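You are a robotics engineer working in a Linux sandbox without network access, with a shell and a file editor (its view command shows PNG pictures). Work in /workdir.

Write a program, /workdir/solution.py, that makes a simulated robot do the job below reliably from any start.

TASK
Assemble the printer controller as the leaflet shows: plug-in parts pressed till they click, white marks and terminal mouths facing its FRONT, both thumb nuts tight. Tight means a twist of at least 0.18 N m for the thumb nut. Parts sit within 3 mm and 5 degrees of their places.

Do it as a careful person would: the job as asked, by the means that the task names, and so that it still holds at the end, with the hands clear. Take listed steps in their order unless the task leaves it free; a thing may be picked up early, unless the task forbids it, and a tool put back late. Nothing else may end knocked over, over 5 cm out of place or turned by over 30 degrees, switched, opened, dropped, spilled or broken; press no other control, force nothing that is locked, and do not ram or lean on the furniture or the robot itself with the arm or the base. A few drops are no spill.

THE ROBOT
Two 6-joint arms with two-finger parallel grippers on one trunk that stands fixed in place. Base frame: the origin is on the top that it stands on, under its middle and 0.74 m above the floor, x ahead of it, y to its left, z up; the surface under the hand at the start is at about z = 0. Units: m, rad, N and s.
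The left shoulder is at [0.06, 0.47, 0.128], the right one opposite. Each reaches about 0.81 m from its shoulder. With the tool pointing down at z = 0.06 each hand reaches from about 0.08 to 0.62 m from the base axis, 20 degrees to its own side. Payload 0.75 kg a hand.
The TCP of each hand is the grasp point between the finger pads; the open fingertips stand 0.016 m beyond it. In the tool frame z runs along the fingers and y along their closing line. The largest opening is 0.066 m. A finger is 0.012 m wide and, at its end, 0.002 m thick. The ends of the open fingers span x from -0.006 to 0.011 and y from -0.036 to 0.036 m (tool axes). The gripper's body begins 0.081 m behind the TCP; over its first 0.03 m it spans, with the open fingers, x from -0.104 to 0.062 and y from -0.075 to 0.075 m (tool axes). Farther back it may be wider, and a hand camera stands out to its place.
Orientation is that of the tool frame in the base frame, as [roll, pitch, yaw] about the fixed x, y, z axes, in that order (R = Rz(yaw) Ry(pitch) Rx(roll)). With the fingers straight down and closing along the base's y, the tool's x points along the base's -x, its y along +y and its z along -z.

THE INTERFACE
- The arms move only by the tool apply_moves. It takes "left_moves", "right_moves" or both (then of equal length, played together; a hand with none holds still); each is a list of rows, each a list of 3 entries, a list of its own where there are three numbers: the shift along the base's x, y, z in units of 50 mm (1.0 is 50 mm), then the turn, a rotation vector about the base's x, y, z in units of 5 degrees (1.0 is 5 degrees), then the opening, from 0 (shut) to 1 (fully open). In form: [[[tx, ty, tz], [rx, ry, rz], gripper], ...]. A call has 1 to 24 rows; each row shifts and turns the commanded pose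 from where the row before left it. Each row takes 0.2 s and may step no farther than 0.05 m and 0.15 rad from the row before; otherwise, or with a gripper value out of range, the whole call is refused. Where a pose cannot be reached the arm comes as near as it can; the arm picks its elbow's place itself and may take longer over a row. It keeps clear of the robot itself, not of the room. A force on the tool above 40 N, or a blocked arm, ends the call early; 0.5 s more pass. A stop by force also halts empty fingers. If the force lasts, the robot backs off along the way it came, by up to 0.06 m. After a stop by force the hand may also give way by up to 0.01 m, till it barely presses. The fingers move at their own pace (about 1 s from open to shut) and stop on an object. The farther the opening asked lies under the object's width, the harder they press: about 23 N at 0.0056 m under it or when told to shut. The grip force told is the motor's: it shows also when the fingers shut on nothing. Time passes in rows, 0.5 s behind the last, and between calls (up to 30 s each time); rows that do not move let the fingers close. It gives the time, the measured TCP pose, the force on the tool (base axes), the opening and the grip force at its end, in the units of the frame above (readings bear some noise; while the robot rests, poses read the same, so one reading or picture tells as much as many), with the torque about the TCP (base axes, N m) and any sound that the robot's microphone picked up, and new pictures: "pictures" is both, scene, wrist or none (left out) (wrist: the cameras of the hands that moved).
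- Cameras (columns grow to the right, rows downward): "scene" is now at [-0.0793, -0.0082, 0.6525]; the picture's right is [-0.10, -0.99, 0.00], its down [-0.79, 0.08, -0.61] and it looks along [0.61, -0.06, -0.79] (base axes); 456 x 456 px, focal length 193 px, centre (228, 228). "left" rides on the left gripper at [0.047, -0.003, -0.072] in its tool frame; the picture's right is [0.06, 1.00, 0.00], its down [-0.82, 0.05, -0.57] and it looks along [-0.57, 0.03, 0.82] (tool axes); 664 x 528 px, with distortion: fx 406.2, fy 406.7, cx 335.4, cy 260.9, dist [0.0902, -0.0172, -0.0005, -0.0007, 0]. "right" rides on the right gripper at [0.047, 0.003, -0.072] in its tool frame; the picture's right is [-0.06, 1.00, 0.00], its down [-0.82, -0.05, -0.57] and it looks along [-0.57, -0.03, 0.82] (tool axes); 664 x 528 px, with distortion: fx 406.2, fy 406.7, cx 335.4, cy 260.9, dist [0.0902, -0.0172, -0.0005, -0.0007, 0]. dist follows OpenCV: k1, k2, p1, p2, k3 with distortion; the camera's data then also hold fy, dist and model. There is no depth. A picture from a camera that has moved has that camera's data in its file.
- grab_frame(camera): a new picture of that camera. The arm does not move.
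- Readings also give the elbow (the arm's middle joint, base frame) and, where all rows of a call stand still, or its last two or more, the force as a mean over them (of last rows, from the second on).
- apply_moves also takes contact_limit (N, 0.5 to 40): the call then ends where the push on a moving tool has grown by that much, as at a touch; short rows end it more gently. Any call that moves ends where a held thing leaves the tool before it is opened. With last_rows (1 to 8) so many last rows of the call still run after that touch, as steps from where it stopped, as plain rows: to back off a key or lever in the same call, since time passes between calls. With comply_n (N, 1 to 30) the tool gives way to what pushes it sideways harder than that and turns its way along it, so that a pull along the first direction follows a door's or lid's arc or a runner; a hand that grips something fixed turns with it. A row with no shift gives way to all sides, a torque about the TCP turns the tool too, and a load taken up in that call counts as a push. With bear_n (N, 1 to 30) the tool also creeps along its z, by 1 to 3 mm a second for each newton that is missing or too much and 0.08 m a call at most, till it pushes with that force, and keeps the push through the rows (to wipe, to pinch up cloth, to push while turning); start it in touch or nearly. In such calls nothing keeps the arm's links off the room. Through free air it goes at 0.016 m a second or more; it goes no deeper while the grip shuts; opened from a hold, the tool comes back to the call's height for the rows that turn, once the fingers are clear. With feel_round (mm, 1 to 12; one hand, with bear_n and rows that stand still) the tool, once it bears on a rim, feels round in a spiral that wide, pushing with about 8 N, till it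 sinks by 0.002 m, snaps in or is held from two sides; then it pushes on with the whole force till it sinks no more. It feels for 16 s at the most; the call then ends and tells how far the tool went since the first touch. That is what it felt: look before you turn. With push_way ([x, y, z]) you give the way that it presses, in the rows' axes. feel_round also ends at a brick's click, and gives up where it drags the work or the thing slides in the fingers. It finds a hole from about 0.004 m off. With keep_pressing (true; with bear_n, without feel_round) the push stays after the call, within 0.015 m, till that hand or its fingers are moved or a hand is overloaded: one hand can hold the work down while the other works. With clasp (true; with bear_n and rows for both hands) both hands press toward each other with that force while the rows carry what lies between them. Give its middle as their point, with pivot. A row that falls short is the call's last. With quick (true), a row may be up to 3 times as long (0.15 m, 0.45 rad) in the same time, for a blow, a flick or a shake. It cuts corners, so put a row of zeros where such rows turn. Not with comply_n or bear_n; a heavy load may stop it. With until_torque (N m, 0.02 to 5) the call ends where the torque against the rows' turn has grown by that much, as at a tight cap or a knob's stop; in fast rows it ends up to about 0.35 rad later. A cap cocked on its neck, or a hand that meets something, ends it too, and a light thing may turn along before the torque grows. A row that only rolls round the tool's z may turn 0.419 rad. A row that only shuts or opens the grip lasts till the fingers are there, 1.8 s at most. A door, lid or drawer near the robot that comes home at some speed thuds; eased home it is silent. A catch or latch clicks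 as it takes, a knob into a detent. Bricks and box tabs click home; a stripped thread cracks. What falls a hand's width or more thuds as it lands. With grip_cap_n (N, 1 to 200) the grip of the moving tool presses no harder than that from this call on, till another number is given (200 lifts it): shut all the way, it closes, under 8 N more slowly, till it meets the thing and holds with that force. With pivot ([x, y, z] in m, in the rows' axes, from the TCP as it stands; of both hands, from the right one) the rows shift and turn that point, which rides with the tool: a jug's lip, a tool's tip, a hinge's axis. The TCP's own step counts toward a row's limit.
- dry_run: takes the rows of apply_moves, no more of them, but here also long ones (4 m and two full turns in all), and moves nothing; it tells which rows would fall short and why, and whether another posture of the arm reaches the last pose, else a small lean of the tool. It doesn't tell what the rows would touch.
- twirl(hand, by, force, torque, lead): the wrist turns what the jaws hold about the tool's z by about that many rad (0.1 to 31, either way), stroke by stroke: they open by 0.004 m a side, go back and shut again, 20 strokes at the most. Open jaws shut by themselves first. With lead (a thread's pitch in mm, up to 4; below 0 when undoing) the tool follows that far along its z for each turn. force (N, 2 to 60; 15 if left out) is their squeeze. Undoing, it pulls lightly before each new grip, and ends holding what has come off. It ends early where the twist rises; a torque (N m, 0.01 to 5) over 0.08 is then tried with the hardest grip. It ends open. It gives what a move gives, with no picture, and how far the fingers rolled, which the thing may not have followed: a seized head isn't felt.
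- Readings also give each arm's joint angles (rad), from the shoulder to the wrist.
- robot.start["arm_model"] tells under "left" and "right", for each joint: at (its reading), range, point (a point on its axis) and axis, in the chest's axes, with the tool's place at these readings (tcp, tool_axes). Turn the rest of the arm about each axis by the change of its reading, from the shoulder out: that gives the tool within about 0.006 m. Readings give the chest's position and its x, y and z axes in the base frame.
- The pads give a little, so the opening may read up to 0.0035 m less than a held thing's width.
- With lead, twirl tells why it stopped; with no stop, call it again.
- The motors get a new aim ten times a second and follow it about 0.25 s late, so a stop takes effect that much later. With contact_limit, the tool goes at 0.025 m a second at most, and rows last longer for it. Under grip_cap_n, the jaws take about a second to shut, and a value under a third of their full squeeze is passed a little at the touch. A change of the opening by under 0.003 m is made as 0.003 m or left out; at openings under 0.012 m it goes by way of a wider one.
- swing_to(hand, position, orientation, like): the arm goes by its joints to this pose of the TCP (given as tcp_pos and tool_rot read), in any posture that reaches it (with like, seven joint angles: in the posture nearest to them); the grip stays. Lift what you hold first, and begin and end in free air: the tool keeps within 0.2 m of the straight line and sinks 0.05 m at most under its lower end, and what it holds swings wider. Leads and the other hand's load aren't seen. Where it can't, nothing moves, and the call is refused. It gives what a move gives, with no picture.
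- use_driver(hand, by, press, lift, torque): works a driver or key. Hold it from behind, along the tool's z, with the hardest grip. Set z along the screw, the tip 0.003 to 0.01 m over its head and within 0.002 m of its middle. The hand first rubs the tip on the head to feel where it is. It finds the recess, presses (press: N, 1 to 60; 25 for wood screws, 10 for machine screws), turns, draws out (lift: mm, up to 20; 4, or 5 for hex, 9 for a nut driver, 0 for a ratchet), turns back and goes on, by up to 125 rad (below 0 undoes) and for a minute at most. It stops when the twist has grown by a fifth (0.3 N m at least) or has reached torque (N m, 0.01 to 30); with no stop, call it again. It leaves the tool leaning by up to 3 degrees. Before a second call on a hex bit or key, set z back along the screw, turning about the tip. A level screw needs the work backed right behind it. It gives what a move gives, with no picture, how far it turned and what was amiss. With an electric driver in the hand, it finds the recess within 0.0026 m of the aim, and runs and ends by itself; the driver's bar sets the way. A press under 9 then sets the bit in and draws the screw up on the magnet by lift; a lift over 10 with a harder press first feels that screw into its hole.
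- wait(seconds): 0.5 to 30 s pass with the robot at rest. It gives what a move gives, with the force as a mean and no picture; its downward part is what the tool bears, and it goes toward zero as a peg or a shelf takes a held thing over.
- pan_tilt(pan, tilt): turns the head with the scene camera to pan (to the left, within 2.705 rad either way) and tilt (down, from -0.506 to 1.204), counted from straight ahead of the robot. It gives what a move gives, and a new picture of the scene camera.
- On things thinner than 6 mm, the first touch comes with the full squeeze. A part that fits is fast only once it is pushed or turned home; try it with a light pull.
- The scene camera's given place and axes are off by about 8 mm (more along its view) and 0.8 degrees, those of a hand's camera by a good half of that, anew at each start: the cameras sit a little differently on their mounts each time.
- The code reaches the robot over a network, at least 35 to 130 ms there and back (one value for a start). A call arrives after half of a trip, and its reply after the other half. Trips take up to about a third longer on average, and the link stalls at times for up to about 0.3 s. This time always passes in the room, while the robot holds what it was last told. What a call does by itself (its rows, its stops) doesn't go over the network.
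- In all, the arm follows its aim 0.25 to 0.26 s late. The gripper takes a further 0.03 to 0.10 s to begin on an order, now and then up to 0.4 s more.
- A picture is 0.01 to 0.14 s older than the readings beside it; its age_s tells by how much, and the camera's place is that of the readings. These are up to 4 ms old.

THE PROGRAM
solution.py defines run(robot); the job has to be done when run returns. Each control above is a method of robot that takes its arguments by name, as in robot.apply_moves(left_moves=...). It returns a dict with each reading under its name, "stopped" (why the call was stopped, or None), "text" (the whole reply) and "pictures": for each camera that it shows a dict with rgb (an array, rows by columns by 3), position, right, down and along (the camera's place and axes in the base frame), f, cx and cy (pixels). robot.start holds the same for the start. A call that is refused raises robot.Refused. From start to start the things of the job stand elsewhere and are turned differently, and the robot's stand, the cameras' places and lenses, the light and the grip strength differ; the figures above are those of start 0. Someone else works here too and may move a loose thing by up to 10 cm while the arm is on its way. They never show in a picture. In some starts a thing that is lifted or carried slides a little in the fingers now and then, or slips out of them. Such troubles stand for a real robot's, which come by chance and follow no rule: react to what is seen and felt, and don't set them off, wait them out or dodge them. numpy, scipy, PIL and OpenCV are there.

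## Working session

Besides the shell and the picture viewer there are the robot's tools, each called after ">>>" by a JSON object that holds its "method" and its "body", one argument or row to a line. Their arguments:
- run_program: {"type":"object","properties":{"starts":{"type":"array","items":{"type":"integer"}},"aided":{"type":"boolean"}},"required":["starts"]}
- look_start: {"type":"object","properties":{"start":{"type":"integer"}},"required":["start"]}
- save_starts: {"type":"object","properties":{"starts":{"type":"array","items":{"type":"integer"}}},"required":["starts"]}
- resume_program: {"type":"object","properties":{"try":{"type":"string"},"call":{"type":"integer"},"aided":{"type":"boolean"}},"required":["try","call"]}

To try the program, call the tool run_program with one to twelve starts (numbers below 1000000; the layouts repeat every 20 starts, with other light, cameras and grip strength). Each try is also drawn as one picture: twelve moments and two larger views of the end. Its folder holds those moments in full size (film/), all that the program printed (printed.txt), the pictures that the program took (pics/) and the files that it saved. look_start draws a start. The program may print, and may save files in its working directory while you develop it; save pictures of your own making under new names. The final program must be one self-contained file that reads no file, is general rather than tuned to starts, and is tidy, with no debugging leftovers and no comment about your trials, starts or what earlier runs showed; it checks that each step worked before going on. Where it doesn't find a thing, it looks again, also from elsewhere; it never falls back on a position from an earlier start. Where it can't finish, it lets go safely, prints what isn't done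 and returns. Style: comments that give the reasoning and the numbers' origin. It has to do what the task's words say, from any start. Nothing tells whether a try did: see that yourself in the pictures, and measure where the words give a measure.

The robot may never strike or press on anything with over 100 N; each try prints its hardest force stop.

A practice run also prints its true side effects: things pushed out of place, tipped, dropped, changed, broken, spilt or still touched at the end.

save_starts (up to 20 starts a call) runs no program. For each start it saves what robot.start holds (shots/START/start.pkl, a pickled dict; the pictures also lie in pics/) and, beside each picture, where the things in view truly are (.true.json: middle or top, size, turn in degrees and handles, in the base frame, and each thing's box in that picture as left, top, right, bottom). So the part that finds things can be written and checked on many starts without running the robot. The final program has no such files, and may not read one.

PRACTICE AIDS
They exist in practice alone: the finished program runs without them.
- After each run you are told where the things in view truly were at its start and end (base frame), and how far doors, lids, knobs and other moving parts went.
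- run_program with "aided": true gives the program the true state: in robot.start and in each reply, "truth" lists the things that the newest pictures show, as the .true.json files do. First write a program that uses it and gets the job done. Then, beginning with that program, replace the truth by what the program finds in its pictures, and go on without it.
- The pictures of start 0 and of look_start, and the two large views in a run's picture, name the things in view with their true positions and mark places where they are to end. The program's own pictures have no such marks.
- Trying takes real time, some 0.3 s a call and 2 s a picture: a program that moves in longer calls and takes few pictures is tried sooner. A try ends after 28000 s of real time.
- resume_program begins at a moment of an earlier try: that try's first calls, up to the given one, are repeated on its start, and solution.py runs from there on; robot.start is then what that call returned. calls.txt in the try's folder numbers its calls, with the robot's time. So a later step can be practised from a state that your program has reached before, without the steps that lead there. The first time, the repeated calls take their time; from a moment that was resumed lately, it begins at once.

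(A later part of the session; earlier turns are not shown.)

```bash
cd /workdir && cat src/a_math.py src/b_solid.py src/c_models.py src/d_view.py
```

```text
import copy
import functools

import cv2
import numpy as np
from scipy.optimize import least_squares
from scipy.spatial import ConvexHull, cKDTree
from scipy.spatial.transform import Rotation

MM = 1e-3
DEG = np.pi / 180
X, Y, Z = np.eye(3)


# ------------------------------------------------------------------ poses
# A pose is a 4 x 4 matrix; most helpers also take stacks of them.

def rot(vector):
    vector = np.array(vector, float)
    return Rotation.from_rotvec(vector.reshape(-1, 3)).as_matrix().reshape(vector.shape + (3,))


def rotvec(R):
    return Rotation.from_matrix(np.array(R).reshape(-1, 3, 3)).as_rotvec().reshape(R.shape[:-1])


def about(axis, angle):
    return rot(np.multiply.outer(angle, axis))


def pose(R=np.eye(3), p=(0, 0, 0)):
    T = np.zeros(np.broadcast_shapes(np.shape(R)[:-2], np.shape(p)[:-1]) + (4, 4))
    T[..., :3, :3], T[..., :3, 3], T[..., 3, 3] = R, p, 1
    return T


def inv(T):
    Rt = np.swapaxes(T[..., :3, :3], -1, -2)
    return pose(Rt, -(Rt @ T[..., :3, 3:])[..., 0])


def app(T, points):
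    return np.asarray(points) @ np.swapaxes(T[..., :3, :3], -1, -2) + (
        T[:3, 3] if T.ndim == 2 else T[..., None, :3, 3])


def shifted(T, by):
    return pose(p=by) @ T


def flat(x, y, z, yaw):
    return pose(about(Z, yaw), (x, y, z))


def yaw_of(T):
    return np.arctan2(T[1, 0], T[0, 0])


def norm(v):
    return np.linalg.norm(v, axis=-1)


def unit(v):
    return v / np.maximum(norm(v), 1e-12)[..., None]


def angle(a, b):
    return np.arccos(np.clip(np.sum(unit(a) * unit(b), -1), -1, 1))


def turn_onto(a, b):
    """The smallest rotation that takes direction a to direction b."""
    return rot(unit(np.cross(a, b + 1e-9 * (X + Y))) * angle(a, b)[..., None])


def blend(A, B, shares):
    """Poses on the straight way from A to B."""
    shares = np.asarray(shares, float)[:, None]
    turn = rotvec(B[:3, :3] @ A[:3, :3].T)
    return pose(rot(shares * turn) @ A[:3, :3], A[:3, 3] + shares * (B[:3, 3] - A[:3, 3]))


# ------------------------------------------------------------- kinematics
# Both arms are the same chain, Rz Ry Ry Rz Ry Rz; lengths and ranges are
# those of robot.start["arm_model"].
SHOULDER = {"left": np.array([.06, .47, .128]), "right": np.array([.06, -.47, .128])}
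UPPER_ARM, FOREARM, HAND = np.array([.05955, 0, .3]), .3, .1998
# The ranges are narrowed by 0.08 rad, and keep away from the straight elbow and the straight wrist.
Q_LOW = np.array([-2.97, -1.73, .5, -1.9, .3, -2.97])
Q_HIGH = np.array([2.97, 1.14, 3.02, 1.9, 2.12, 2.97])
DOWN = about(Y, np.pi)


def chain(side, q):
    """Tool pose, joint axes and a point on each axis."""
    R, axes = np.eye(3), []
    frames = []
    for j, axis in enumerate((Z, Y, Y, Z, Y, Z)):
        R = R @ about(axis, q[..., j])
        frames.append(R)
        axes.append(R @ axis)
    elbow = SHOULDER[side] + frames[1] @ UPPER_ARM
    wrist = elbow + FOREARM * axes[3]
    points = np.broadcast_arrays(SHOULDER[side], SHOULDER[side], elbow, wrist, wrist, wrist)
    return pose(R, wrist + HAND * axes[5]), np.stack(axes, -2), np.stack(points, -2)


def fk(side, q):
    return chain(side, q)[0]


def jacobian(side, q, point=(0, 0, 0)):
    T, axes, points = chain(side, q)
    return np.vstack([np.cross(axes, app(T, point) - points).T, axes.T])


def ik(side, T):
    """Joint angles with the elbow up and the wrist bent down; beyond reach the arm is straight."""
    w = T[..., :3, 3] - HAND * T[..., :3, 2] - SHOULDER[side]
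    upper, crank = norm(UPPER_ARM), np.arctan2(UPPER_ARM[0], UPPER_ARM[2])
    cos = (norm(w) ** 2 - upper ** 2 - FOREARM ** 2) / (2 * upper * FOREARM)
    bend = np.arccos(np.clip(cos, -1, 1))
    q1 = np.arctan2(w[..., 1], w[..., 0])
    lift = np.arctan2(norm(w[..., :2]), w[..., 2]) - np.arctan2(
        FOREARM * np.sin(bend), upper + FOREARM * np.cos(bend))
    W = about(Y, -lift - bend) @ about(Z, -q1) @ T[..., :3, :3]
    return np.stack([q1, lift - crank, bend + crank, np.arctan2(W[..., 1, 2], W[..., 0, 2]),
                     np.arccos(np.clip(W[..., 2, 2], -1, 1)),
                     np.arctan2(W[..., 2, 1], -W[..., 2, 0])], -1)


# ----------------------------------------------------------------- solids
# Every thing is a union of convex pieces, each of one material. Pieces are
# given in mm as a lower and an upper outline, both anticlockwise.
ANY, BLUE, PURPLE, GREEN, RED, BRASS, DARK, WHITE, GREY, HIDDEN = range(10)


def loft(lower, upper, material, smooth=False):
    return np.array(lower, float), np.array(upper, float), material, smooth


def outline(x0, x1, y0, y1, z):
    return [(x0, y0, z), (x1, y0, z), (x1, y1, z), (x0, y1, z)]


def oblong(x, y, wide, deep, z):
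    return outline(x - wide / 2, x + wide / 2, y - deep / 2, y + deep / 2, z)


def block(x, y, wide, deep, z0, z1, material):
    return loft(oblong(x, y, wide, deep, z0), oblong(x, y, wide, deep, z1), material)


def rod(x, y, width, z0, z1, material, top=None, sides=16):
    a = np.arange(sides) * 2 * np.pi / sides
    rings = [np.c_[x + r * np.cos(a), y + r * np.sin(a), np.full(sides, z)]
             for r, z in ((width * .505, z0), ((top or width) * .505, z1))]
    return loft(*rings, material, smooth=sides > 8)


def walls(x, y, wide, deep, thick, z0, z1, material):
    return ([block(x + s * (wide - thick) / 2, y, thick, deep, z0, z1, material) for s in (-1, 1)]
            + [block(x, y + s * (deep - thick) / 2, wide, thick, z0, z1, material) for s in (-1, 1)])


def moved(pieces, T, material=None):
    return [(app(T, lo * MM) / MM, app(T, hi * MM) / MM, m if material is None else material, smooth)
            for lo, hi, m, smooth in pieces]


class Solid:
    """Pieces made ready for ray casting and for comparing their edges with a picture."""

    def __init__(self, pieces, step=1.0):
        self.pieces = pieces
        normals, anchors, materials, ends, sides, soft, rows = [], [], [], [], [], [], []
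        for lo, hi, material, smooth in pieces:
            n, first = len(lo), len(materials)
            k, lo_next, hi_next = first + np.arange(n), np.roll(lo, -1, 0), np.roll(hi, -1, 0)
            up = np.cross(lo[1] - lo[0], lo[2] - lo[1])
            normals += [np.cross(lo_next - lo, hi - lo), [-up, up]]
            anchors += [lo, [lo[0], hi[0]]]
            materials += [material] * (n + 2)
            rows.append(first + np.minimum(np.arange(18), n + 1))
            ends += [np.stack(pair, 1) for pair in ((lo, lo_next), (hi, hi_next), (lo, hi))]
            sides += [np.c_[k, np.full(n, first + n)], np.c_[k, np.full(n, first + n + 1)],
                      np.c_[k, np.roll(k, 1)]]
            soft += [False] * 2 * n + [smooth] * n
        self.normals = unit(np.vstack(normals))
        self.offsets = np.sum(self.normals * np.vstack(anchors), 1) * MM
        self.materials = np.array(materials + [ANY])      # face -1 is the background
        self.faces_of = np.array(rows)
        self.corners = np.vstack([np.vstack(p[:2]) for p in pieces]) * MM
        self.starts = np.cumsum([0] + [2 * len(p[0]) for p in pieces[:-1]])
        self.middle = (self.corners.min(0) + self.corners.max(0)) / 2
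        self.radius = norm(self.corners - self.middle).max()
        ends, sides = np.vstack(ends) * MM, np.vstack(sides)
        along = ends[:, 1] - ends[:, 0]
        counts = np.round(norm(along) / (step * MM)).astype(int) * (self.materials[sides[:, 0]] != HIDDEN)
        self.edge = np.repeat(np.arange(len(ends)), counts)
        self.share = np.concatenate([(np.arange(c) + .5) / max(c, 1) for c in counts])
        self.ends = ends
        self.points = ends[self.edge, 0] + along[self.edge] * self.share[:, None]
        self.tangents = unit(along)[self.edge]
        self.sides, self.soft = sides[self.edge], np.array(soft)[self.edge]

    def gaps(self, M):
        """Below zero for the faces that look toward the camera; M is solid to camera."""
        gap = self.offsets + self.normals @ M[:3, :3].T @ M[:3, 3]
        return np.where(abs(gap) < 1e-7, 1e-7, gap)

    def cast(self, M, rays):
        """Depth and face where each ray (x, y, 1) first meets the solid.

        Along a ray the inverse depth of a plane is linear in x and y; a convex
        piece is entered at its farthest front plane, if no back plane is nearer.
        """
        gap = self.gaps(M)
        planes = (self.normals @ M[:3, :3].T / gap[:, None]).astype(np.float32)
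        corners = app(M, self.corners)
        spread = (corners[:, :2] / np.maximum(corners[:, 2:], 1e-4)).astype(np.float32)
        lo, hi = np.minimum.reduceat(spread, self.starts), np.maximum.reduceat(spread, self.starts)
        x, y = rays[:, 0].astype(np.float32), rays[:, 1].astype(np.float32)
        piece, ray = np.nonzero((x >= lo[:, :1]) & (x <= hi[:, :1]) & (y >= lo[:, 1:]) & (y <= hi[:, 1:]))
        faces = self.faces_of[piece]
        near = planes[faces, 0] * x[ray, None] + planes[faces, 1] * y[ray, None] + planes[faces, 2]
        front = gap[faces] < 0
        entries = np.where(front, near, np.float32(np.inf))
        which, entry = entries.argmin(1), entries.min(1)
        hit = np.flatnonzero((entry > np.where(front, np.float32(0), near).max(1)) & np.isfinite(entry))
        hit = hit[np.argsort(entry[hit])]
        nearness, face = np.full(len(x), 1e-3), np.full(len(x), -1)
        nearness[ray[hit]], face[ray[hit]] = entry[hit], faces[hit, which[hit]]
        return 1 / nearness, face

    def edges(self, view, M):
        """The edge points that show: index, normal in the picture, material on either side."""
        front = (self.gaps(M) < 0)[self.sides]
        i = np.flatnonzero(np.where(self.soft, front[:, 0] != front[:, 1], front.any(1)))
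        P = app(M, self.points[i])
        keep = view.shows(P)
        i, P = i[keep], P[keep]
        px = view.project(P)
        normal = unit(view.project(P + 1e-4 * self.tangents[i] @ M[:3, :3].T) - px)[:, ::-1] * [1, -1]
        depth, face = self.cast(M, view.rays(np.vstack([px, px - normal, px + normal])))
        depth, face = depth.reshape(3, -1), face.reshape(3, -1)[1:]
        material = self.materials[face]
        flush = (np.sum(self.normals[face[0]] * self.normals[face[1]], 1) > .9) & (
            abs(depth[1] - depth[2]) < .012 * depth[1])
        unseen = (material[0] == material[1]) & (flush | (face < 0).all(0)) | (material == HIDDEN).any(0)
        keep = (depth[0] > P[:, 2] - .3 * MM) & ~unseen
        return i[keep], normal[keep], material[:, keep]


# ----------------------------------------------------------------- models
# The sizes (mm) are those of the parts' outlines as the cameras see them; rounded
# edges make some up to 0.5 mm smaller than the parts. Frames: x to the right and
# y to the back as seen from the FRONT, z up.
HALF_TURN = pose(about(Z, np.pi))
KIT_TOP = 9 * MM
POCKETS = ([(155 + 46 * k, 30, 23, 25) for k in range(5)] + [(175, -35, 22, 28)]
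           + [(x, -35, 9, 21) for x in (250, 305)] + [(165 + 50 * k, -100, 20, 14) for k in range(4)])
KIT = ([block(0, 0, 740, 300, -9, 0, GREY), block(-5, -137.5, 110, 15, 0, .05, WHITE)]
       + [wall for x, y, wide, deep in POCKETS for wall in walls(x, y, wide + .3, deep + .3, 2.3, 0, 9, DARK)]
       + [rod(x, 100, 5, 0, 9, HIDDEN, sides=6) for x in (160, 210, 265, 325)])
LEAFLET = moved([block(0, 0, 426, 2, 0, 305, WHITE)], pose(about(X, -29 * DEG)))

STUDS = [(-84, 40), (84, 40)]
DRIVER_SOCKETS = [(x, 42) for x in (-54, -27, 0, 27, 54)]
TERMINAL_SOCKETS = [(x, -44) for x in (-54, -18, 18, 54)]
MODULE_SOCKET, RED_SOCKET, BLUE_SOCKET = (-66, -2), (46, -2), (74, -2)

CHASSIS = ([block(0, 0, 216, 148, 0, 6, DARK)] + walls(0, 0, 200, 132.3, 3.3, 6, 16.5, DARK)
           + [block(0, y, 186, 7.2, 6, 13, DARK) for y in (-54.6, 0, 54.6)]
           + [rod(*stud, 13.1, 6, 13, BRASS, sides=6) for stud in STUDS]
           + [rod(*stud, 5.6, 13, 65, GREY) for stud in STUDS])


def mark(x, y, wide, deep, z):
    return block(x, y, wide, deep, z, z + .05, WHITE)


def fins(y, count, pitch, thick, deep, z0, z1, z2, material):
    """A heat sink: its base reaches from z0 to z1, its fins up to z2."""
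    return [block(0, y, (count - 1) * pitch + thick, deep, z0, z1, material)] + [
        block((k - (count - 1) / 2) * pitch, y, thick, deep, z1, z2, material) for k in range(count)]


# The main board's origin lies in its top face.
BOARD = ([block(0, 0, 192, 124, -2, 0, GREEN), block(-35, -3, 14.4, 14.4, 0, .6, DARK)]
         + [wall for socket in DRIVER_SOCKETS for wall in walls(*socket, 22, 23.8, 2, 0, 7, DARK)]
         + [mark(x, 28.3, 14.4, 3.6, 0) for x, _ in DRIVER_SOCKETS]
         + walls(*MODULE_SOCKET, 20.8, 26.8, 2, 0, 7, DARK) + [mark(-66, -17, 14.4, 3.6, 0)]
         + walls(*RED_SOCKET, 8.2, 20, 1.8, 0, 7.5, RED) + walls(*BLUE_SOCKET, 8.2, 20, 1.8, 0, 7.5, BLUE)
         + [wall for socket in TERMINAL_SOCKETS for wall in walls(*socket, 19.2, 13.1, 1.8, 0, 7.5, GREEN)]
         + [rod(*stud, 7.3, 0, .05, GREY) for stud in STUDS] + [rod(x, -44, 7, 0, 9, DARK) for x in (-84, 84)]
         + fins(-3.1, 9, 4.3, 1.8, 17.8, 0, 4.6, 22, GREY))
BRIDGE = ([block(0, 0, 192, 44, 0, 4, RED), block(0, 0, 40, 40, 4, 16, DARK), rod(0, 0, 13.5, 4, 16.05, GREY)]
          + [rod(x, 0, 7.5, 0, 4.05, GREY) for x, _ in STUDS])
LANDMARKS = {"kit": Solid(KIT, 2.5), "chassis": Solid(CHASSIS, 2.5), "board": Solid(BOARD, 2), "bridge": Solid(BRIDGE, 1.5)}

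# The small parts have their origin in the middle of their lower end.
DRIVER_SHAPE = ([block(0, 0, 17, 19, 0, 6, DARK), block(0, 0, 21.1, 24.9, 6, 7.7, PURPLE), mark(0, -10.3, 14.3, 4, 7.7)]
                + fins(1.4, 5, 3.18, 1.45, 14.7, 7.7, 11, 20.3, BLUE))
MODULE_SHAPE = [block(0, 0, 16, 22, 0, 6, DARK), block(0, 0, 22, 28.9, 6, 7.7, BLUE), mark(0, -12.4, 14.2, 4, 7.7),
                block(0, 1.85, 17.5, 19.8, 7.7, 17.2, GREY)]
TERMINAL_SHAPE = ([block(0, 0, 17.55, 12.7, 6.75, 21.2, GREEN), block(0, 0, 13.75, 7.6, 0, 6.75, GREEN)]
                  + [block(x, -6.35, 5, .1, 10.8, 16.4, DARK) for x in (-4.2, 4.2)]
                  + [rod(x, 0, 5.05, 20, 21.75, GREY) for x in (-4.2, 4.2)])
PILLAR_SHAPE = [rod(0, 0, 14, 0, 34, WHITE), rod(0, 0, 6.6, -.05, 34.05, GREY)]
NUT_SHAPE = [rod(0, 0, 25.4, 5, 15, DARK), rod(0, 0, 14, 0, 5, DARK), rod(0, 0, 9.1, -.05, 15.05, BRASS),
             rod(0, 0, 6.2, -.1, 15.1, GREY)]


def fuse_shape(colour):
    return [block(0, 0, 5.4, 18.55, 6.35, 18.55, colour), block(0, 0, 2.3, 5.2, 2.35, 6.35, colour)] + [
        block(0, y, 1, 4.85, 0, 6.35, GREY) for y in (-5, 5)]


def finger_section(z, width):
    """A finger's cross-section at the tool's z: it widens from its tip toward the slide."""
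    back = 16 - z
    return outline(-1.6 - .366 * back, 8.5 + .172 * back,
                   width / 2 + .1 * back, width / 2 + 1.5 + .52 * back, z)


def fingers(width):
    """Both fingers in the tool frame at this opening (mm). Only their ends have clear edges."""
    a = np.arange(16) * np.pi / 8
    ring = np.c_[15.5 + 9.5 * np.cos(a), np.full(16, width / 2), -43 - 9.5 * np.sin(a)]
    one = [loft(finger_section(-24, width), finger_section(16, width), DARK),
           loft(finger_section(-62, width), finger_section(-24, width), HIDDEN),
           loft(ring + [0, 5, 0], ring + [0, 60, 0], HIDDEN, True),
           block(-2, width / 2 + 38, 50, 60, -64, -46, HIDDEN)]
    return one + [(lo[::-1] * [1, -1, 1], hi[::-1] * [1, -1, 1], m, s) for lo, hi, m, s in one]


# --------------------------------------------------------------- pictures

def ramp(value, lo, hi):
    return np.clip((value - lo) / (hi - lo), 0, 1)


def tint_of(colours):
    """Brightness, and the tint as red against green and blue against yellow."""
    r, g, b = np.moveaxis(colours, -1, 0)
    light = (r + g + b) / 3
    return light, np.stack([r - g, b - (r + g) / 2], -1) / (3 * light[..., None] + .12)


def likeness(colours):
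    """How well each colour fits each material, from 0 to 1, along a new last axis.

    Colours are in units of the kit board's own colour, which takes out the
    camera's cast and gain. Shading then changes only the brightness, and glare
    or blur only the saturation, so the coloured materials go by their hue.
    """
    light, shade = tint_of(colours)
    u, v = np.moveaxis(shade, -1, 0)
    strength, hue = np.hypot(u, v), np.arctan2(v, u) / DEG

    def tint(middle, half, least):
        off = abs((hue - middle + 180) % 360 - 180)
        return ramp(strength, .5 * least, 1.4 * least) * ramp(off, half + 7, half - 7)

    plain = ramp(strength, .2, .1)
    nothing = np.zeros_like(light)
    return np.stack([nothing, tint(108, 24, .14), tint(54, 28, .11), tint(205, 38, .1), tint(-33, 18, .26),
                     tint(-64, 14, .22), plain * ramp(light, .75, .35),
                     ramp(strength, .12, .06) * ramp(light, .9, 1.3), ramp(strength, .1, .04), nothing], -1)


class View:
    """An undistorted picture with the camera's pose and the pixels that nothing hides."""
    lens_maps = {}

    def __init__(self, picture, T, white=(160, 160, 160)):
        self.T, self.white = T, np.float32(white)
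        self.f = np.array([picture["f"], picture.get("fy", picture["f"])])
        self.c = np.array([picture["cx"], picture["cy"]])
        rgb = np.ascontiguousarray(picture["rgb"][..., :3])
        self.size = np.array(rgb.shape[1::-1])
        lens = (*self.f, *self.c, *picture.get("dist", (0, 0, 0, 0)))
        if lens not in self.lens_maps:
            K = np.array([[lens[0], 0, lens[2]], [0, lens[1], lens[3]], [0, 0, 1]])
            self.lens_maps[lens] = cv2.initUndistortRectifyMap(
                K, np.array(lens[4:], float), None, K, rgb.shape[1::-1], cv2.CV_32FC2)[0]
        source = self.lens_maps[lens]
        self.rgb = cv2.GaussianBlur(cv2.remap(rgb, source, None, cv2.INTER_CUBIC), (0, 0), .6)
        self.free = self.lit = ((source > 4) & (source < self.size - 5)).all(2).astype(np.uint8)

    def project(self, P):
        return P[..., :2] / np.maximum(P[..., 2:], 1e-4) * self.f + self.c

    def pixels(self, world_points):
        return self.project(app(inv(self.T), world_points))

    def rays(self, px):
        return np.concatenate([(px - self.c) / self.f, np.ones(px.shape[:-1] + (1,))], -1)

    def on_level(self, px, z):
        way = self.rays(px) @ self.T[:3, :3].T
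        return self.T[:3, 3] + way * (z - self.T[2, 3]) / np.minimum(way[..., 2:], -.05)

    def is_free(self, px):
        u, v = np.moveaxis(np.clip(px + .5, 0, self.size - 1).astype(int), -1, 0)
        return self.free[v, u] > 0

    def shows(self, P):
        return (P[..., 2] > .015) & self.is_free(self.project(P))

    def colours(self, px):
        count = px[..., 0].size
        grid = np.resize(np.float32(px).reshape(-1, 2), (count // 1024 + 1, 1024, 2))
        found = cv2.remap(self.rgb, grid, None, cv2.INTER_LINEAR).reshape(-1, 3)[:count]
        return found.reshape(px.shape[:-1] + (3,)) / self.white

    def cover(self, pieces, M, margin=3):
        """Mask of the pixels that these pieces cover, with a margin in pixels."""
        mask = np.zeros_like(self.free)
        for lo, hi, _, _ in pieces:
            P = app(M, np.vstack([lo, hi]) * MM)
            ahead = P[:, 2] > .01
            if ahead.any():
                a, b = P[ahead][:, None], P[~ahead][None]
                cuts = a + (b - a) * ((a[..., 2:] - .01) / (a[..., 2:] - b[..., 2:]))
                px = self.project(np.vstack([P[ahead], cuts.reshape(-1, 3)]))
                cv2.fillConvexPoly(mask, cv2.convexHull(np.int32(np.round(px))), 1)
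        return cv2.dilate(mask, cv2.getStructuringElement(cv2.MORPH_ELLIPSE, (2 * margin + 1,) * 2))

    def hide(self, pieces, M, margin=3):
        self.free = self.free & (1 - self.cover(pieces, M, margin))


def seek_edges(view, px, normal, material, reach):
    """How far along its normal each expected edge lies in the picture, and how sure that is.

    Of the steps in colour within reach, the one is taken whose two sides look
    most like the materials that belong there. Otherwise the close edges of a
    socket's wall or of a fin would all settle on the same strong step.
    """
    steps = np.arange(-reach - 2, reach + 3)
    line = px[:, None] + steps[None, :, None] * normal[:, None]
    colours, rows = view.colours(line), np.arange(len(px))
    fits = likeness(colours)
    first, second = fits[rows, :, material[0]], fits[rows, :, material[1]]
    lead = first - second
    gate = .15 + (lead[:, :-4] + lead[:, 1:-3] - lead[:, 3:-1] - lead[:, 4:]) / 2
    crease = (material[0] == material[1]) & (material[0] != ANY) & (material[0] < DARK)
    gate[crease] = .4 * np.minimum(first[crease, :-4], first[crease, 4:])
    slope = norm(colours[:, 2:] - colours[:, :-2]) / 2
    left, middle, right = slope[:, :-2], slope[:, 1:-1], slope[:, 2:]
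    merit = (middle >= left) * (middle > right) * view.is_free(line[:, 2:-2]) * np.sqrt(middle) * gate
    best = (merit * np.exp(-(steps[2:-2] / reach) ** 2)).argmax(1)
    left, middle, right, merit = (a[rows, best] for a in (left, middle, right, merit))
    fine = np.clip(.5 * (left - right) / np.minimum(left - 2 * middle + right, -1e-6), -.5, .5)
    return best - reach + fine, ramp(middle, .015, .06) * ramp(merit, 0, .1)


def nudge(T, step, pivot):
    """T shifted by step[:3] and turned by step[3:] about the pivot."""
    R = rot(step[3:])
    return pose(R, pivot - R @ pivot + step[:3]) @ T


def gap_between(T, T0, pivot):
    """The step that nudges T0 into T."""
    D = T @ inv(T0)
    return np.concatenate([(D[..., :3, :3] @ pivot[..., None])[..., 0] + D[..., :3, 3] - pivot,
                           rotvec(D[..., :3, :3])], -1)


class Fit:
    """The pose at which a solid's edges lie on those of one or more pictures.

    leeway tells how far (m, rad) it may well be from the first guess, or from the
    expected pose; it holds the pose in the ways that the pictures leave open. T is the result, agreed
    the share of edge points found within a pixel and count their number, and
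    firmness the information on a nudge about pivot.
    """

    def __init__(self, solid, views, T, reaches=(6, 4, 3, 2), leeway=(.01, .3), pivot=None, expected=None):
        self.T, self.agreed, self.count = T, 0., 0
        self.pivot = app(T, solid.middle) if pivot is None else pivot
        self.firmness = np.zeros((6, 6))
        hold = np.repeat(leeway, 6 // len(leeway)) ** -2.
        for reach in reaches:
            found = [self.match(solid, view, reach) for view in views]
            found = [f for f in found if f is not None]
            if not found:
                return
            for scale in (.5, .33, .25):
                misses, J, sure = (np.concatenate(a) for a in zip(*(self.misses(*f[:-1]) for f in found)))
                # Neighbouring points share their errors: each counts like a miss of 2 pixels.
                weight = sure / (1 + (misses / max(.7, scale * reach)) ** 2) ** 2 / 4
                self.firmness = J.T @ (J * weight[:, None])
                pull = J.T @ (weight * misses) - hold * gap_between(self.T, T if expected is None else expected, self.pivot)
                self.T = nudge(self.T, np.linalg.solve(self.firmness + np.diag(hold), pull), self.pivot)
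            # A crease within one material may well be too faint to see; it counts only where it shows.
            due = (sure > .2) | np.concatenate([f[-1] for f in found])
            self.count = due.sum()
            self.agreed = np.sum((abs(misses) < 1) & (sure > .2)) / max(self.count, 1)

    @property
    def merit(self):
        return self.count * (2 * self.agreed - 1)

    def match(self, solid, view, reach):
        M = inv(view.T) @ self.T
        i, normal, material = solid.edges(view, M)
        if len(i) < 8:
            return None
        px = view.project(app(M, solid.points[i]))
        off, sure = seek_edges(view, px, normal, material, reach)
        return view, solid.points[i], normal, px + off[:, None] * normal, sure, material[0] != material[1]

    def misses(self, view, points, normal, target, sure):
        world = app(self.T, points)
        P = app(inv(view.T), world)
        slope = normal * view.f / P[:, 2:]
        slope = np.c_[slope, -np.sum(slope * P[:, :2], 1) / P[:, 2]] @ view.T[:3, :3].T
        return (np.sum((target - view.project(P)) * normal, 1),
                np.c_[slope, np.cross(world - self.pivot, slope)], sure)


def grid(*axes):
    return np.stack(np.meshgrid(*axes, indexing="ij"), -1).reshape(-1, len(axes))


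def best_changes(view, things, changes, count=1):
    """Of many changes to the camera frame, those under which the things' colours fall into place.

    things are pairs of a solid and its pose. The test is a coarse one, made a
    few pixels to either side of each edge, to bring Fit within its reach.
    """
    points, normals, materials = [], [], []
    for solid, T in things:
        M = inv(view.T) @ T
        i, normal, material = solid.edges(view, M)
        keep = material[0] != material[1]
        points.append(app(M, solid.points[i[keep]]))
        normals.append(normal[keep])
        materials.append(material.T[keep])
    points, normals, materials = np.vstack(points), np.vstack(normals), np.vstack(materials)
    if len(points) < 20:
        return []
    few = np.linspace(0, len(points) - 1, min(len(points), 250)).astype(int)
    points, normals, (a, b) = points[few], normals[few], materials[few].T
    fits = likeness(cv2.GaussianBlur(view.rgb, (0, 0), 1.5)[::2, ::2] / view.white) * view.free[::2, ::2, None]
    scores = []
    for some in np.array_split(changes, len(changes) // 1000 + 1):
        px, score = view.project(app(some, points)), 0
        for side in (-1, 1):
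            u, v = np.moveaxis(np.clip(px + 3 * side * normals, 0, view.size - 1).astype(int) // 2, -1, 0)
            score = score + side * (fits[v, u, b] - fits[v, u, a]).mean(1)
        scores.append(score)
    scores, best = np.concatenate(scores), []
    probe = view.project(app(changes, points[::50]))
    for _ in range(count):
        k = scores.argmax()
        best.append(changes[k])
        scores[norm(probe - probe[k]).max(1) < 15] = -9
    return best
```

```bash
cd /workdir && cat src/g_room.py src/h_arm.py src/j_grasps.py
```

```text
# -------------------------------------------------------------- obstacles

def skin(pieces, step):
    """Points (m) about step mm apart along the pieces' edges and over their faces."""
    points = []
    for lo, hi, _, _ in pieces:
        for share in np.linspace(0, 1, int(norm(hi - lo).max() / step) + 2):
            ring = lo + share * (hi - lo)
            rings = [ring]
            if share in (0, 1):
                middle = ring.mean(0)
                rings = [middle + s * (ring - middle)
                         for s in np.linspace(1, 0, int(np.ptp(ring, axis=0)[:2].min() / 2 / step) + 1, endpoint=False)]
            for ring in rings:
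                for a, b in zip(ring, np.roll(ring, -1, 0)):
                    points.append(np.linspace(a, b, int(norm(b - a) / step) + 1, endpoint=False))
    return np.vstack(points) * MM


FINGER_SKIN = np.vstack([
    skin([loft(finger_section(0, 0), finger_section(16, 0), DARK)], 3),
    skin([loft(finger_section(-30, 0), finger_section(-3, 0), DARK)], 6),
    skin([loft(outline(-30, 28, 5, 30, -62), outline(-19, 27, 4, 28, -33), DARK)], 9)])
# The slide, the camera, the block opposite it and the wrist.
PALM_SKIN = skin([block(-3.5, 0, 63, 150, -95, -62, DARK), block(45, 0, 34, 30, -92, -68, DARK),
                  block(-76, 0, 82, 52, -135, -88, DARK), rod(0, 0, 84, -235, -95, DARK, sides=8)], 18)


def hand_skin(width):
    finger = FINGER_SKIN + [0, width / 2, 0]
    return np.vstack([finger, finger * [1, -1, 1], PALM_SKIN])


# The head's pole and the arms' feet and first links.
ROBOT = [rod(0, 0, 70, 0, 700, DARK), rod(0, 0, 110, 0, 40, DARK)] + [
    piece for y in (-470, 470) for piece in (rod(60, y, 245, 0, 25, DARK), rod(60, y, 150, 0, 190, DARK))]


class Room:
    """A map of how high things stand, in cells of 1 mm, to keep the hands clear of them."""
    CORNER, SHAPE = np.array([-.2, -.7]), (1050, 1400)
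    MARGINS = (1, 2, 4, 8, 16, 32)      # mm

    def __init__(self, things, base=None):
        self.heights = np.zeros(self.SHAPE, np.float32) if base is None else base.heights.copy()
        self.grown = {}
        for pieces, T in things:
            for lo, hi, _, _ in pieces:
                lo, hi = app(T, lo * MM), app(T, hi * MM)
                # A long slanting piece is drawn in slices, lest all of it count as high as its top.
                slices = np.linspace(0, 1, int(norm((hi - lo).mean(0)[:2]) / .004) + 2)
                for a, b in zip(slices, slices[1:]):
                    self.draw(np.vstack([lo + a * (hi - lo), lo + b * (hi - lo)]))

    def draw(self, corners):
        cells = (corners[:, :2] - self.CORNER) / MM
        first = np.maximum(cells.min(0).astype(int), 0)
        last = np.maximum(cells.max(0).astype(int) + 2, 0)
        patch = self.heights[first[0]:last[0], first[1]:last[1]]
        if patch.size:
            mask = np.zeros(patch.shape, np.uint8)
            cv2.fillConvexPoly(mask, cv2.convexHull(np.int32(np.round(cells - first)[:, ::-1])), 1)
            np.maximum(patch, mask * np.float32(corners[:, 2].max()), out=patch)

    def height(self, points, margin=0):
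        """The highest top within margin mm of each point."""
        if margin not in self.grown:
            shape = cv2.MORPH_ELLIPSE if margin < 10 else cv2.MORPH_RECT
            self.grown[margin] = cv2.dilate(self.heights, cv2.getStructuringElement(shape, (2 * margin + 1,) * 2))
        cells = np.clip((points[..., :2] - self.CORNER) / MM + .5, 0, np.array(self.SHAPE) - 1).astype(int)
        return self.grown[margin][cells[..., 0], cells[..., 1]]

    def clear(self, points, margin, above=None):
        """Whether all points of each set keep margin mm beside things and above mm over them."""
        return (points[..., 2] - self.height(points, margin)).min(-1) >= (margin if above is None else above) * MM

    def in_sight(self, eyes, points):
        """Whether nothing stands between each eye and each point, the last 15 mm left out."""
        way = unit(eyes[:, None] - points)
        steps = np.array([.015, .022, .03, .04, .05, .065, .08, .1])[:, None]
        line = points[:, None] + way[:, :, None] * steps
        return (line[..., 2] > self.height(line)).all(-1)


# ------------------------------------------------------------------- arms

class Trouble(Exception):
    """A step did not work; it may be tried again."""


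def read_pose(reply, side):
    return pose(Rotation.from_euler("xyz", reply[side + "_tool_rot"]).as_matrix(), reply[side + "_tcp_pos"])


def read_joints(reply, side):
    """The joint angles that fit both the angles read (to 0.5 mrad) and the pose read (0.07 mm, 0.8 mrad)."""
    mirror = [-1, 1, 1, -1, 1, -1] if side == "left" else 1
    q, T = np.delete(reply[side + "_joint angles"], 2) * mirror, read_pose(reply, side)
    trust = np.repeat([.5 / .07, .5 / .8], 3)
    J, now = jacobian(side, q) * trust[:, None], fk(side, q)
    return q + np.linalg.solve(J.T @ J + np.eye(6), J.T @ (gap_between(T, now, now[:3, 3]) * trust))


def usable(q, spare=0.):
    return ((q > Q_LOW + spare) & (q < Q_HIGH - spare)).all(-1)


class Arm(Kinematics):
    """One arm, moved joint by joint.

    Each joint is a spring with friction: it stays where it is until its command
    leads it by more than its band. So the commands run one band ahead of the
    wanted path, and slack tracks how far each command now leads its joint.
    """
    OPEN = .066
    LOW = .05           # a travelling hand stays above any small part, seen or not

    def __init__(self, robot, side):
        super().__init__(side, inv(read_pose(robot.start, side)) @ given_pose(robot.start["pictures"][side]))
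        self.robot, self.slack = robot, np.zeros(6)
        self.opening, self.load, self.snaps = self.OPEN, np.zeros((0, 3)), 0
        self.note(robot.start)

    def note(self, reply):
        self.reply, self.q = reply, read_joints(reply, self.side)
        self.width = reply[self.side + "_grip_width"]
        self.snaps += any(line.startswith("heard") and ("snap" in line or "click" in line) for line in reply["text"].splitlines())
        return reply

    @property
    def tool(self):
        return self.tool_at(self.q)

    def skin(self):
        """Points on the hand and on what it holds, in the tool frame."""
        return np.vstack([hand_skin(max(self.width, self.opening)), self.load])

    def send(self, aims, rest=0, **options):
        """Command these joint angles, one a row; rest rows stand still after them."""
        poses = [fk(self.side, self.q + self.slack)]
        for T in fk(self.side, np.array(aims)):
            gap = gap_between(T, poses[-1], poses[-1][:3, 3])
            parts = int(max(norm(gap[:3]) / .048, norm(gap[3:]) / .145)) + 1
            poses += list(blend(poses[-1], T, np.arange(1, parts + 1) / parts))
        poses += poses[-1:] * rest
        rows = [[((B[:3, 3] - A[:3, 3]) / .05).tolist(), (rotvec(B[:3, :3] @ A[:3, :3].T) / (5 * DEG)).tolist(),
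                 float(self.opening / self.OPEN)] for A, B in zip(poses, poses[1:])]
        calls = np.array_split(np.arange(len(rows)), (len(rows) - 1) // 24 + 1)
        for call in calls:
            self.note(self.robot.apply_moves(**{self.side + "_moves": [rows[k] for k in call]}, **options))
            self.slack = aims[-1] - self.q
            trace("send", side=self.side, aim=aims[-1], q=self.q, reply=self.reply["text"], stopped=self.reply["stopped"])  #dev
            if self.reply["stopped"]:
                self.slack = np.zeros(6)
                break
        return self.reply

    @property
    def band(self):
        """As measured with slow ramps; the shoulder's grows with the load on it."""
        out = norm((self.tool[:3, 3] - SHOULDER[self.side])[:2])
        return np.array([1.8, 20 * out, 4.5, 1.2, 1.5, 2.5]) * .9e-3

    def follow(self, path, rest=1):
        """Go along a path of joint angles through free air."""
        aims, lead, before, last = [], self.slack, self.q, self.q
        for q in path:
            # Full lead is given to a joint that is to move by more than its jitter.
            moving = ramp(abs(q - last), .0004, .0016)
            lead = lead + moving * (np.sign(q - last) * self.band - lead)
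            last = np.where(moving > 0, q, last)
            aims.append(q + lead)
        if self.send(aims, rest)["stopped"]:
            raise Trouble(f"the {self.side} arm was stopped: {self.reply['stopped']}")
        # A joint that has just slid lies at the edge of its band, whatever was reckoned.
        slid = abs(self.q - before)
        self.slack += (lead - self.slack) * (.5 * ramp(slid, .001, .003) + .3 * ramp(slid, .01, .05))
        self.slack = np.clip(self.slack, -self.band, self.band)

    def line_to(self, T, pace=.012):
        """Joint angles along the straight way to a tool pose, pace m to a row and slowing at the end."""
        gap = gap_between(T, self.tool, self.tool[:3, 3])
        rows = int(max(norm(gap[:3]) / pace, norm(gap[3:]) / (8 * pace)) * 1.3) + 1
        return self.joints_for(blend(self.tool, T, np.sin(np.arange(1, rows + 1) / rows * np.pi / 2)))

    def slide_to(self, T, pace=.012, rest=1):
        self.follow(self.line_to(T, pace), rest)

    def settle(self, T, point=.012 * Z, side=.8 * MM, up=1.2 * MM, tries=8):
        """Correct the joints until a point of the tool is where T has it, within so much sideways and up or down."""
        trust = .003 / np.array([.1 * MM, .1 * MM, .4 * MM, .005, .005, .005])
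        for left in range(tries, -1, -1):
            gap = gap_between(T, self.tool, app(self.tool, point))
            trace("settle", miss=gap, t=self.reply["clock"])  #dev
            if not left or (norm(gap[:2]) < side and abs(gap[2]) < up and norm(gap[3:]) < DEG):
                return gap[:3]
            J = jacobian(self.side, self.q + self.errors[:6], point) * trust[:, None]
            self.follow([self.q + .6 * np.linalg.solve(J.T @ J + np.eye(6), J.T @ (gap * trust))])

    def bear(self, force, rows=5, **options):
        """Press straight down with this force; the robot does the moving."""
        self.send([self.q + self.slack] * rows, bear_n=force, push_way=[0, 0, -1], **options)
        self.slack = np.zeros(6)
        return self.reply

    def withdraw(self, room):
        """Rise till the hand, were it open, and its load have room all round."""
        tools = shifted(self.tool, np.arange(0, .12, .008)[:, None] * Z)
        tools = tools[:1 + np.cumprod(usable(self.joints_for(tools[1:]), -.25)).sum()]
        points = app(tools, np.vstack([hand_skin(self.OPEN), self.skin()]))
        enough = room.clear(points, 8, 10) & (points[..., 2].min(1) > self.LOW)
        if not enough[0] and len(tools) > 1:
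            self.slide_to(tools[enough.argmax() or -1], .008)

    def set_opening(self, opening, **options):
        self.opening = min(opening, self.OPEN)
        return self.send([self.q + self.slack], **options)

    def look(self):
        reply = self.send([self.q + self.slack], pictures="wrist")
        return Shot(self, reply["pictures"][self.side], self.q, self.width)

    def route(self, room, goal, margin):
        """A clear path to these joint angles: the straight one, else arched over things, else bent at random."""
        skin, rng = self.skin(), np.random.default_rng(0)
        ends = self.tool_at(np.array([self.q, goal]))
        low, high = (pick([self.q, goal, limit], 0) for pick, limit in ((np.min, Q_LOW), (np.max, Q_HIGH)))
        arch = np.array([0, -1, 0, 0, 1, 0])
        detours = [size * arch for size in (0, .08, .16, .25, .4)] + [
            size * (rng.normal(size=6) * [.6, .5, .7, .3, .5, 1] + .5 * arch) for size in np.linspace(.2, 1, 150)]

        def path(detour, count):
            t = np.linspace(0, 1, count + 1)[1:, None]
            t = np.clip(t - np.sin(2 * np.pi * t) / (4 * np.pi), 0, 1)      # gentle start and stop
            across = np.clip((t - .5) * (1 + .4 * detour.any()) + .5, 0, 1)
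            return np.clip(self.q + across * (goal - self.q) + np.minimum(1, 2.5 * np.sin(np.pi * t)) * detour, low, high)

        for detour in detours:
            way = np.vstack([ends[:1], self.tool_at(path(detour, 24))])
            turn = norm(rotvec(way[1:, :3, :3] @ inv(way[:-1])[:, :3, :3])).sum()
            rows = int(max(norm(np.diff(way[:, :3, 3], axis=0)).sum() / .03, turn / .11)) + 3
            tools = self.tool_at(path(detour, 3 * rows))
            # Close to either end the hand may be as near to things as it is there.
            points, away = app(tools, skin), norm(tools[:, None, :3, 3] - ends[:, :3, 3])
            floor = np.minimum(self.LOW, (app(ends, skin)[..., 2].min(1) + away / 2 - .002).min(1))
            allowed = np.clip(2 ** np.floor(np.log2(away.min(1) / MM / 2 + 1)), 1, margin).astype(int)
            if (points[..., 2].min(1) > floor).all() and all(
                    room.clear(points[allowed == m], m, m - .7).all() for m in np.unique(allowed)[::-1].tolist()):
                return path(detour, rows)
        return self.route(room, goal, margin // 2) if margin > 4 else None

    def travel(self, room, goal, margin=16):
        path = self.route(room, goal, margin)
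        if path is None:
            raise Trouble(f"no clear way for the {self.side} arm")
        self.follow(path)

    def viewpoints(self, room, targets, distance, margin=16, seed=0):
        """Reachable, clear joint angles that show each target beyond the fingertips, and their cameras."""
        rng, n = np.random.default_rng(seed), len(targets)
        R = (about(Z, rng.uniform(-np.pi, np.pi, n)) @ about(X, rng.uniform(-20, 20, n) * DEG)
             @ about(Y, rng.uniform(-15, 35, n) * DEG) @ DOWN)
        ahead = app(self.mount, distance * unit(np.array([0, -.25, 1])))
        q = self.joints_for(pose(R, targets - R @ ahead))
        q = q[usable(q, .05)]
        points = app(self.tool_at(q), hand_skin(self.OPEN)[::3])
        q = q[room.clear(points, margin, 1.5 * margin) & (points[..., 2].min(1) > self.LOW)]
        return q, self.camera_at(q)

    def effort(self, q):
        return abs((q - self.q) * [1.5, 1.5, 1, .7, .7, .5]).max(-1)


# ----------------------------------------------------------------- grasps
TIP = np.array([3.5, 0, 16]) * MM       # the middle of the fingers' ends, in the tool frame


class Grasps:
    """The ways to hold a kind of part: tool poses in its frame, with width and cost.

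    The fingers close along one of its axes and come from any side. A grasp
    counts if the pads get a fair patch of flat face, and nothing that stands
    out farther is within 1.5 mm of their outline.
    """

    def __init__(self, kind):
        tools, widths, areas = [], [], []
        offsets = grid([-2.5, 0, 2.5], [0], [-1, 1.5, 4, 7]) * MM
        if kind is NUT:     # it is to be turned about the tool's z
            offsets[:, 0] = (offsets[:, 0] * .3 + TIP[0])
        approaches = DOWN @ about(Y, np.arange(48) * 7.5 * DEG)
        if not kind.round:
            approaches = np.vstack([other @ approaches @ half for other in rot([0 * X, X * np.pi / 2, Z * np.pi / 2])
                                    for half in about(Z, [0, np.pi])])
        for grip in kind.grips:
            cloud = skin(kind.pieces, 1)
            cloud = cloud[norm(cloud - grip) < .035] - grip
            for R in approaches:
                x, y, z = np.moveaxis(np.float32(cloud @ R)[None] - np.float32(offsets - TIP)[:, None], -1, 0) / MM
                out = np.maximum(z - 16, np.maximum(-1.6 - .366 * (16 - z) - x, x - 8.5 - .172 * (16 - z)))
                lo, hi = np.where(out < 1.5, y, 99).min(1), np.where(out < 1.5, y, -99).max(1)
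                area = np.minimum(*(np.sum((out < -.7) & (abs(y - end[:, None]) < .5), 1) for end in (lo, hi)))
                for k in np.flatnonzero((area >= 10) & (hi - lo < 50)):
                    tools.append(pose(R, grip + R @ (offsets[k] - TIP + (lo[k] + hi[k]) / 2 * MM * Y)))
                    widths.append((hi[k] - lo[k]) * MM)
                    areas.append(area[k])
        self.tools, self.widths, self.areas = np.array(tools), np.array(widths), np.array(areas)
        self.costs = 8 / np.sqrt(np.minimum(self.areas, 130)) - .7


@functools.cache
def grasps_of(kind):
    return Grasps(kind)


def hand_cost(room, tools, widths):
    """The cost of the hand's lean and of its nearness to things, with the fingers this far apart."""
    lean = angle(tools[:, :3, 2], -Z)
    cost = np.where(lean < 56 * DEG, (lean / (45 * DEG)) ** 2, np.inf)
    for batch in np.array_split(np.flatnonzero(np.isfinite(cost)), len(tools) // 500 + 1):
        T = np.float32(tools[batch])
        palm = app(T, np.float32(PALM_SKIN))
        free = room.clear(palm, 8, 6) & room.clear(palm - .04 * T[:, None, :3, 2], 8, 6)
        cost[batch] += np.where(free, .4 * ~room.clear(palm, 16, 12), np.inf)
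        batch, T = batch[free], T[free]
        half = np.float32(widths[batch, None] / 2) * T[:, :3, 1]
        points = np.hstack([app(T, np.float32(FINGER_SKIN * [1, side, 1])) + side * half[:, None] for side in (-1, 1)])
        cost[batch] += np.where(room.clear(points, 1, .3), .3 * ~room.clear(points, 2, 1.8) + .3 * ~room.clear(points, 4, .3), np.inf)
    return cost


def reach_cost(arm, tools):
    """The cost of nearness to the joints' limits, at these poses and some way above them."""
    q = arm.joints_for(np.stack([tools, shifted(tools, .03 * Z)]))
    return np.where(usable(q, -.1).all(0), .5 * ~usable(q).all(0) + .3 * ~usable(q, .2).all(0), np.inf)


GAPS = (3.5 * MM, 2 * MM)       # between each finger and the part, before it is gripped
RELEASE_GAP = 1.8 * MM
# A push down on leaning fingers bends the soft wrist, and so jams the part.
PRESSING_LEAN = 17 * DEG


def option_costs(arms, room, kind, poses, gaps, which=slice(None)):
    """For each arm and grasp: the least cost of the hand at one of these poses of the part, that pose and the gap."""
    grasps = grasps_of(kind)
    tools = poses[:, None] @ grasps.tools[which]
    widths = np.broadcast_to(grasps.widths[which], tools.shape[:2])
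    cost = np.full((len(gaps), len(poses), len(arms), tools.shape[1]), np.inf)
    steep = np.nonzero(tools[..., 2, 2] < -.55)
    if len(steep[0]):
        reach = np.array([reach_cost(arm, tools[steep]) for arm in arms]).T
        near = np.isfinite(reach).any(1)
        i, j = steep[0][near], steep[1][near]
        for k, gap in enumerate(gaps):
            cost[k, i, :, j] = reach[near] + (hand_cost(room, tools[i, j], widths[i, j] + 2 * gap) + .7 * k)[:, None]
    return cost


class Move:
    """One arm takes the part, seen as lying at start, by a grasp and brings it to end.

    held is the part's pose in the tool frame: at first as planned, then as seen.
    """

    def __init__(self, cost, arm, kind, g, start, gap, end, final):
        grasps = grasps_of(kind)
        self.cost, self.arm, self.kind, self.start, self.gap, self.end, self.final = cost, arm, kind, start, gap, end, final
        self.grasp, self.width, self.held = grasps.tools[g], grasps.widths[g], inv(grasps.tools[g])


def plan_move(arms, room, part, seat, spots, doubt):
    """The first move of the cheapest way from where the part lies to its seat, or None.

    Where no one grasp suits both ends, or only an awkward one, the part is first
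    set down at one of the spots: turned, stood up or within the other arm's reach.
    doubt is added at random to the grasps' costs, so that a second try differs from the first.
    """
    kind, grasps = part.kind, grasps_of(part.kind)
    starts, seats = part.T @ kind.turns, seat @ kind.turns
    taking = option_costs(arms, room, kind, starts, GAPS)
    seating = 1.5 * option_costs(arms, room, kind, seats, [RELEASE_GAP])[0]
    lean = angle((seat @ grasps.tools)[:, :3, 2], -Z)
    if kind is NUT:
        seating[..., lean > DEG] = np.inf
    elif kind in PLUGS:     # a leaning hand has to let go and take it again to press it
        seating += 1.5 * (lean > PRESSING_LEAN)
    take = taking.min((0, 1)) + grasps.costs + doubt * np.random.default_rng(int(doubt * 100)).random(len(grasps.costs))
    give = seating.min(0) + .5 * grasps.costs

    def move(cost, a, g, end, final):
        gap, start = np.unravel_index(taking[:, :, a, g].argmin(), taking.shape[:2])
        return Move(cost, arms[a], kind, g, starts[start], GAPS[gap], end, final)

    a, g = np.unravel_index((take + give).argmin(), take.shape)
    best = move(take[a, g] + give[a, g], a, g, seats[seating[:, a, g].argmin()], True)
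    setting_down, bare = 2., Room([])
    if best.cost < setting_down + take.min() + give.min() or kind.solid.radius > .05:
        return best if np.isfinite(best.cost) else None
    places = np.array([flat(*spot, yaw) for spot in spots for yaw in np.arange(12) * 30 * DEG])

    def via(T, before, gap):
        """Costs by place, arm and grasp, for the few grasps that suit both the bare floor and the other end."""
        some = np.flatnonzero(np.isfinite(before).any(0) & ((T @ grasps.tools)[:, 2, 2] < -.55))
        rough = before[:, some] + hand_cost(bare, T @ grasps.tools[some], grasps.widths[some])
        some = some[np.unique(np.argsort(rough)[:, :20])]
        return some, before[:, some] + option_costs(arms, room, kind, places @ T, [gap], some)[0]

    for rest, tipping in kind.rests:
        if tipping < 14 * DEG:
            continue
        tilts = [about(axis, sign * tilt * DEG) for axis in (X, Y) for sign in (-1, 1) for tilt in (14, 28) if (tilt + 10) * DEG < tipping]
        releases = kind.on_floor(np.array([np.eye(3)] + tilts) @ rest[:3, :3])
        # Where even a second move would not do, each step toward upright counts as progress.
        tilt = angle((rest @ kind.alike)[:, :3, 2], Z).min()
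        onward = np.min([via(rest @ same, give + .5 * grasps.costs, GAPS[0])[1].min((1, 2), initial=12 + 2 * tilt)
                         for same in kind.alike], 0)
        for release in releases:
            some, cost = via(release, take, GAPS[0])
            if len(some):
                cost += onward[:, None, None] + setting_down + angle(release[2, :3], rest[2, :3])
                k, a, g = np.unravel_index(cost.argmin(), cost.shape)
                if cost[k, a, g] < best.cost:
                    best = move(cost[k, a, g], a, some[g], places[k] @ release, False)
    return best if np.isfinite(best.cost) else None
```

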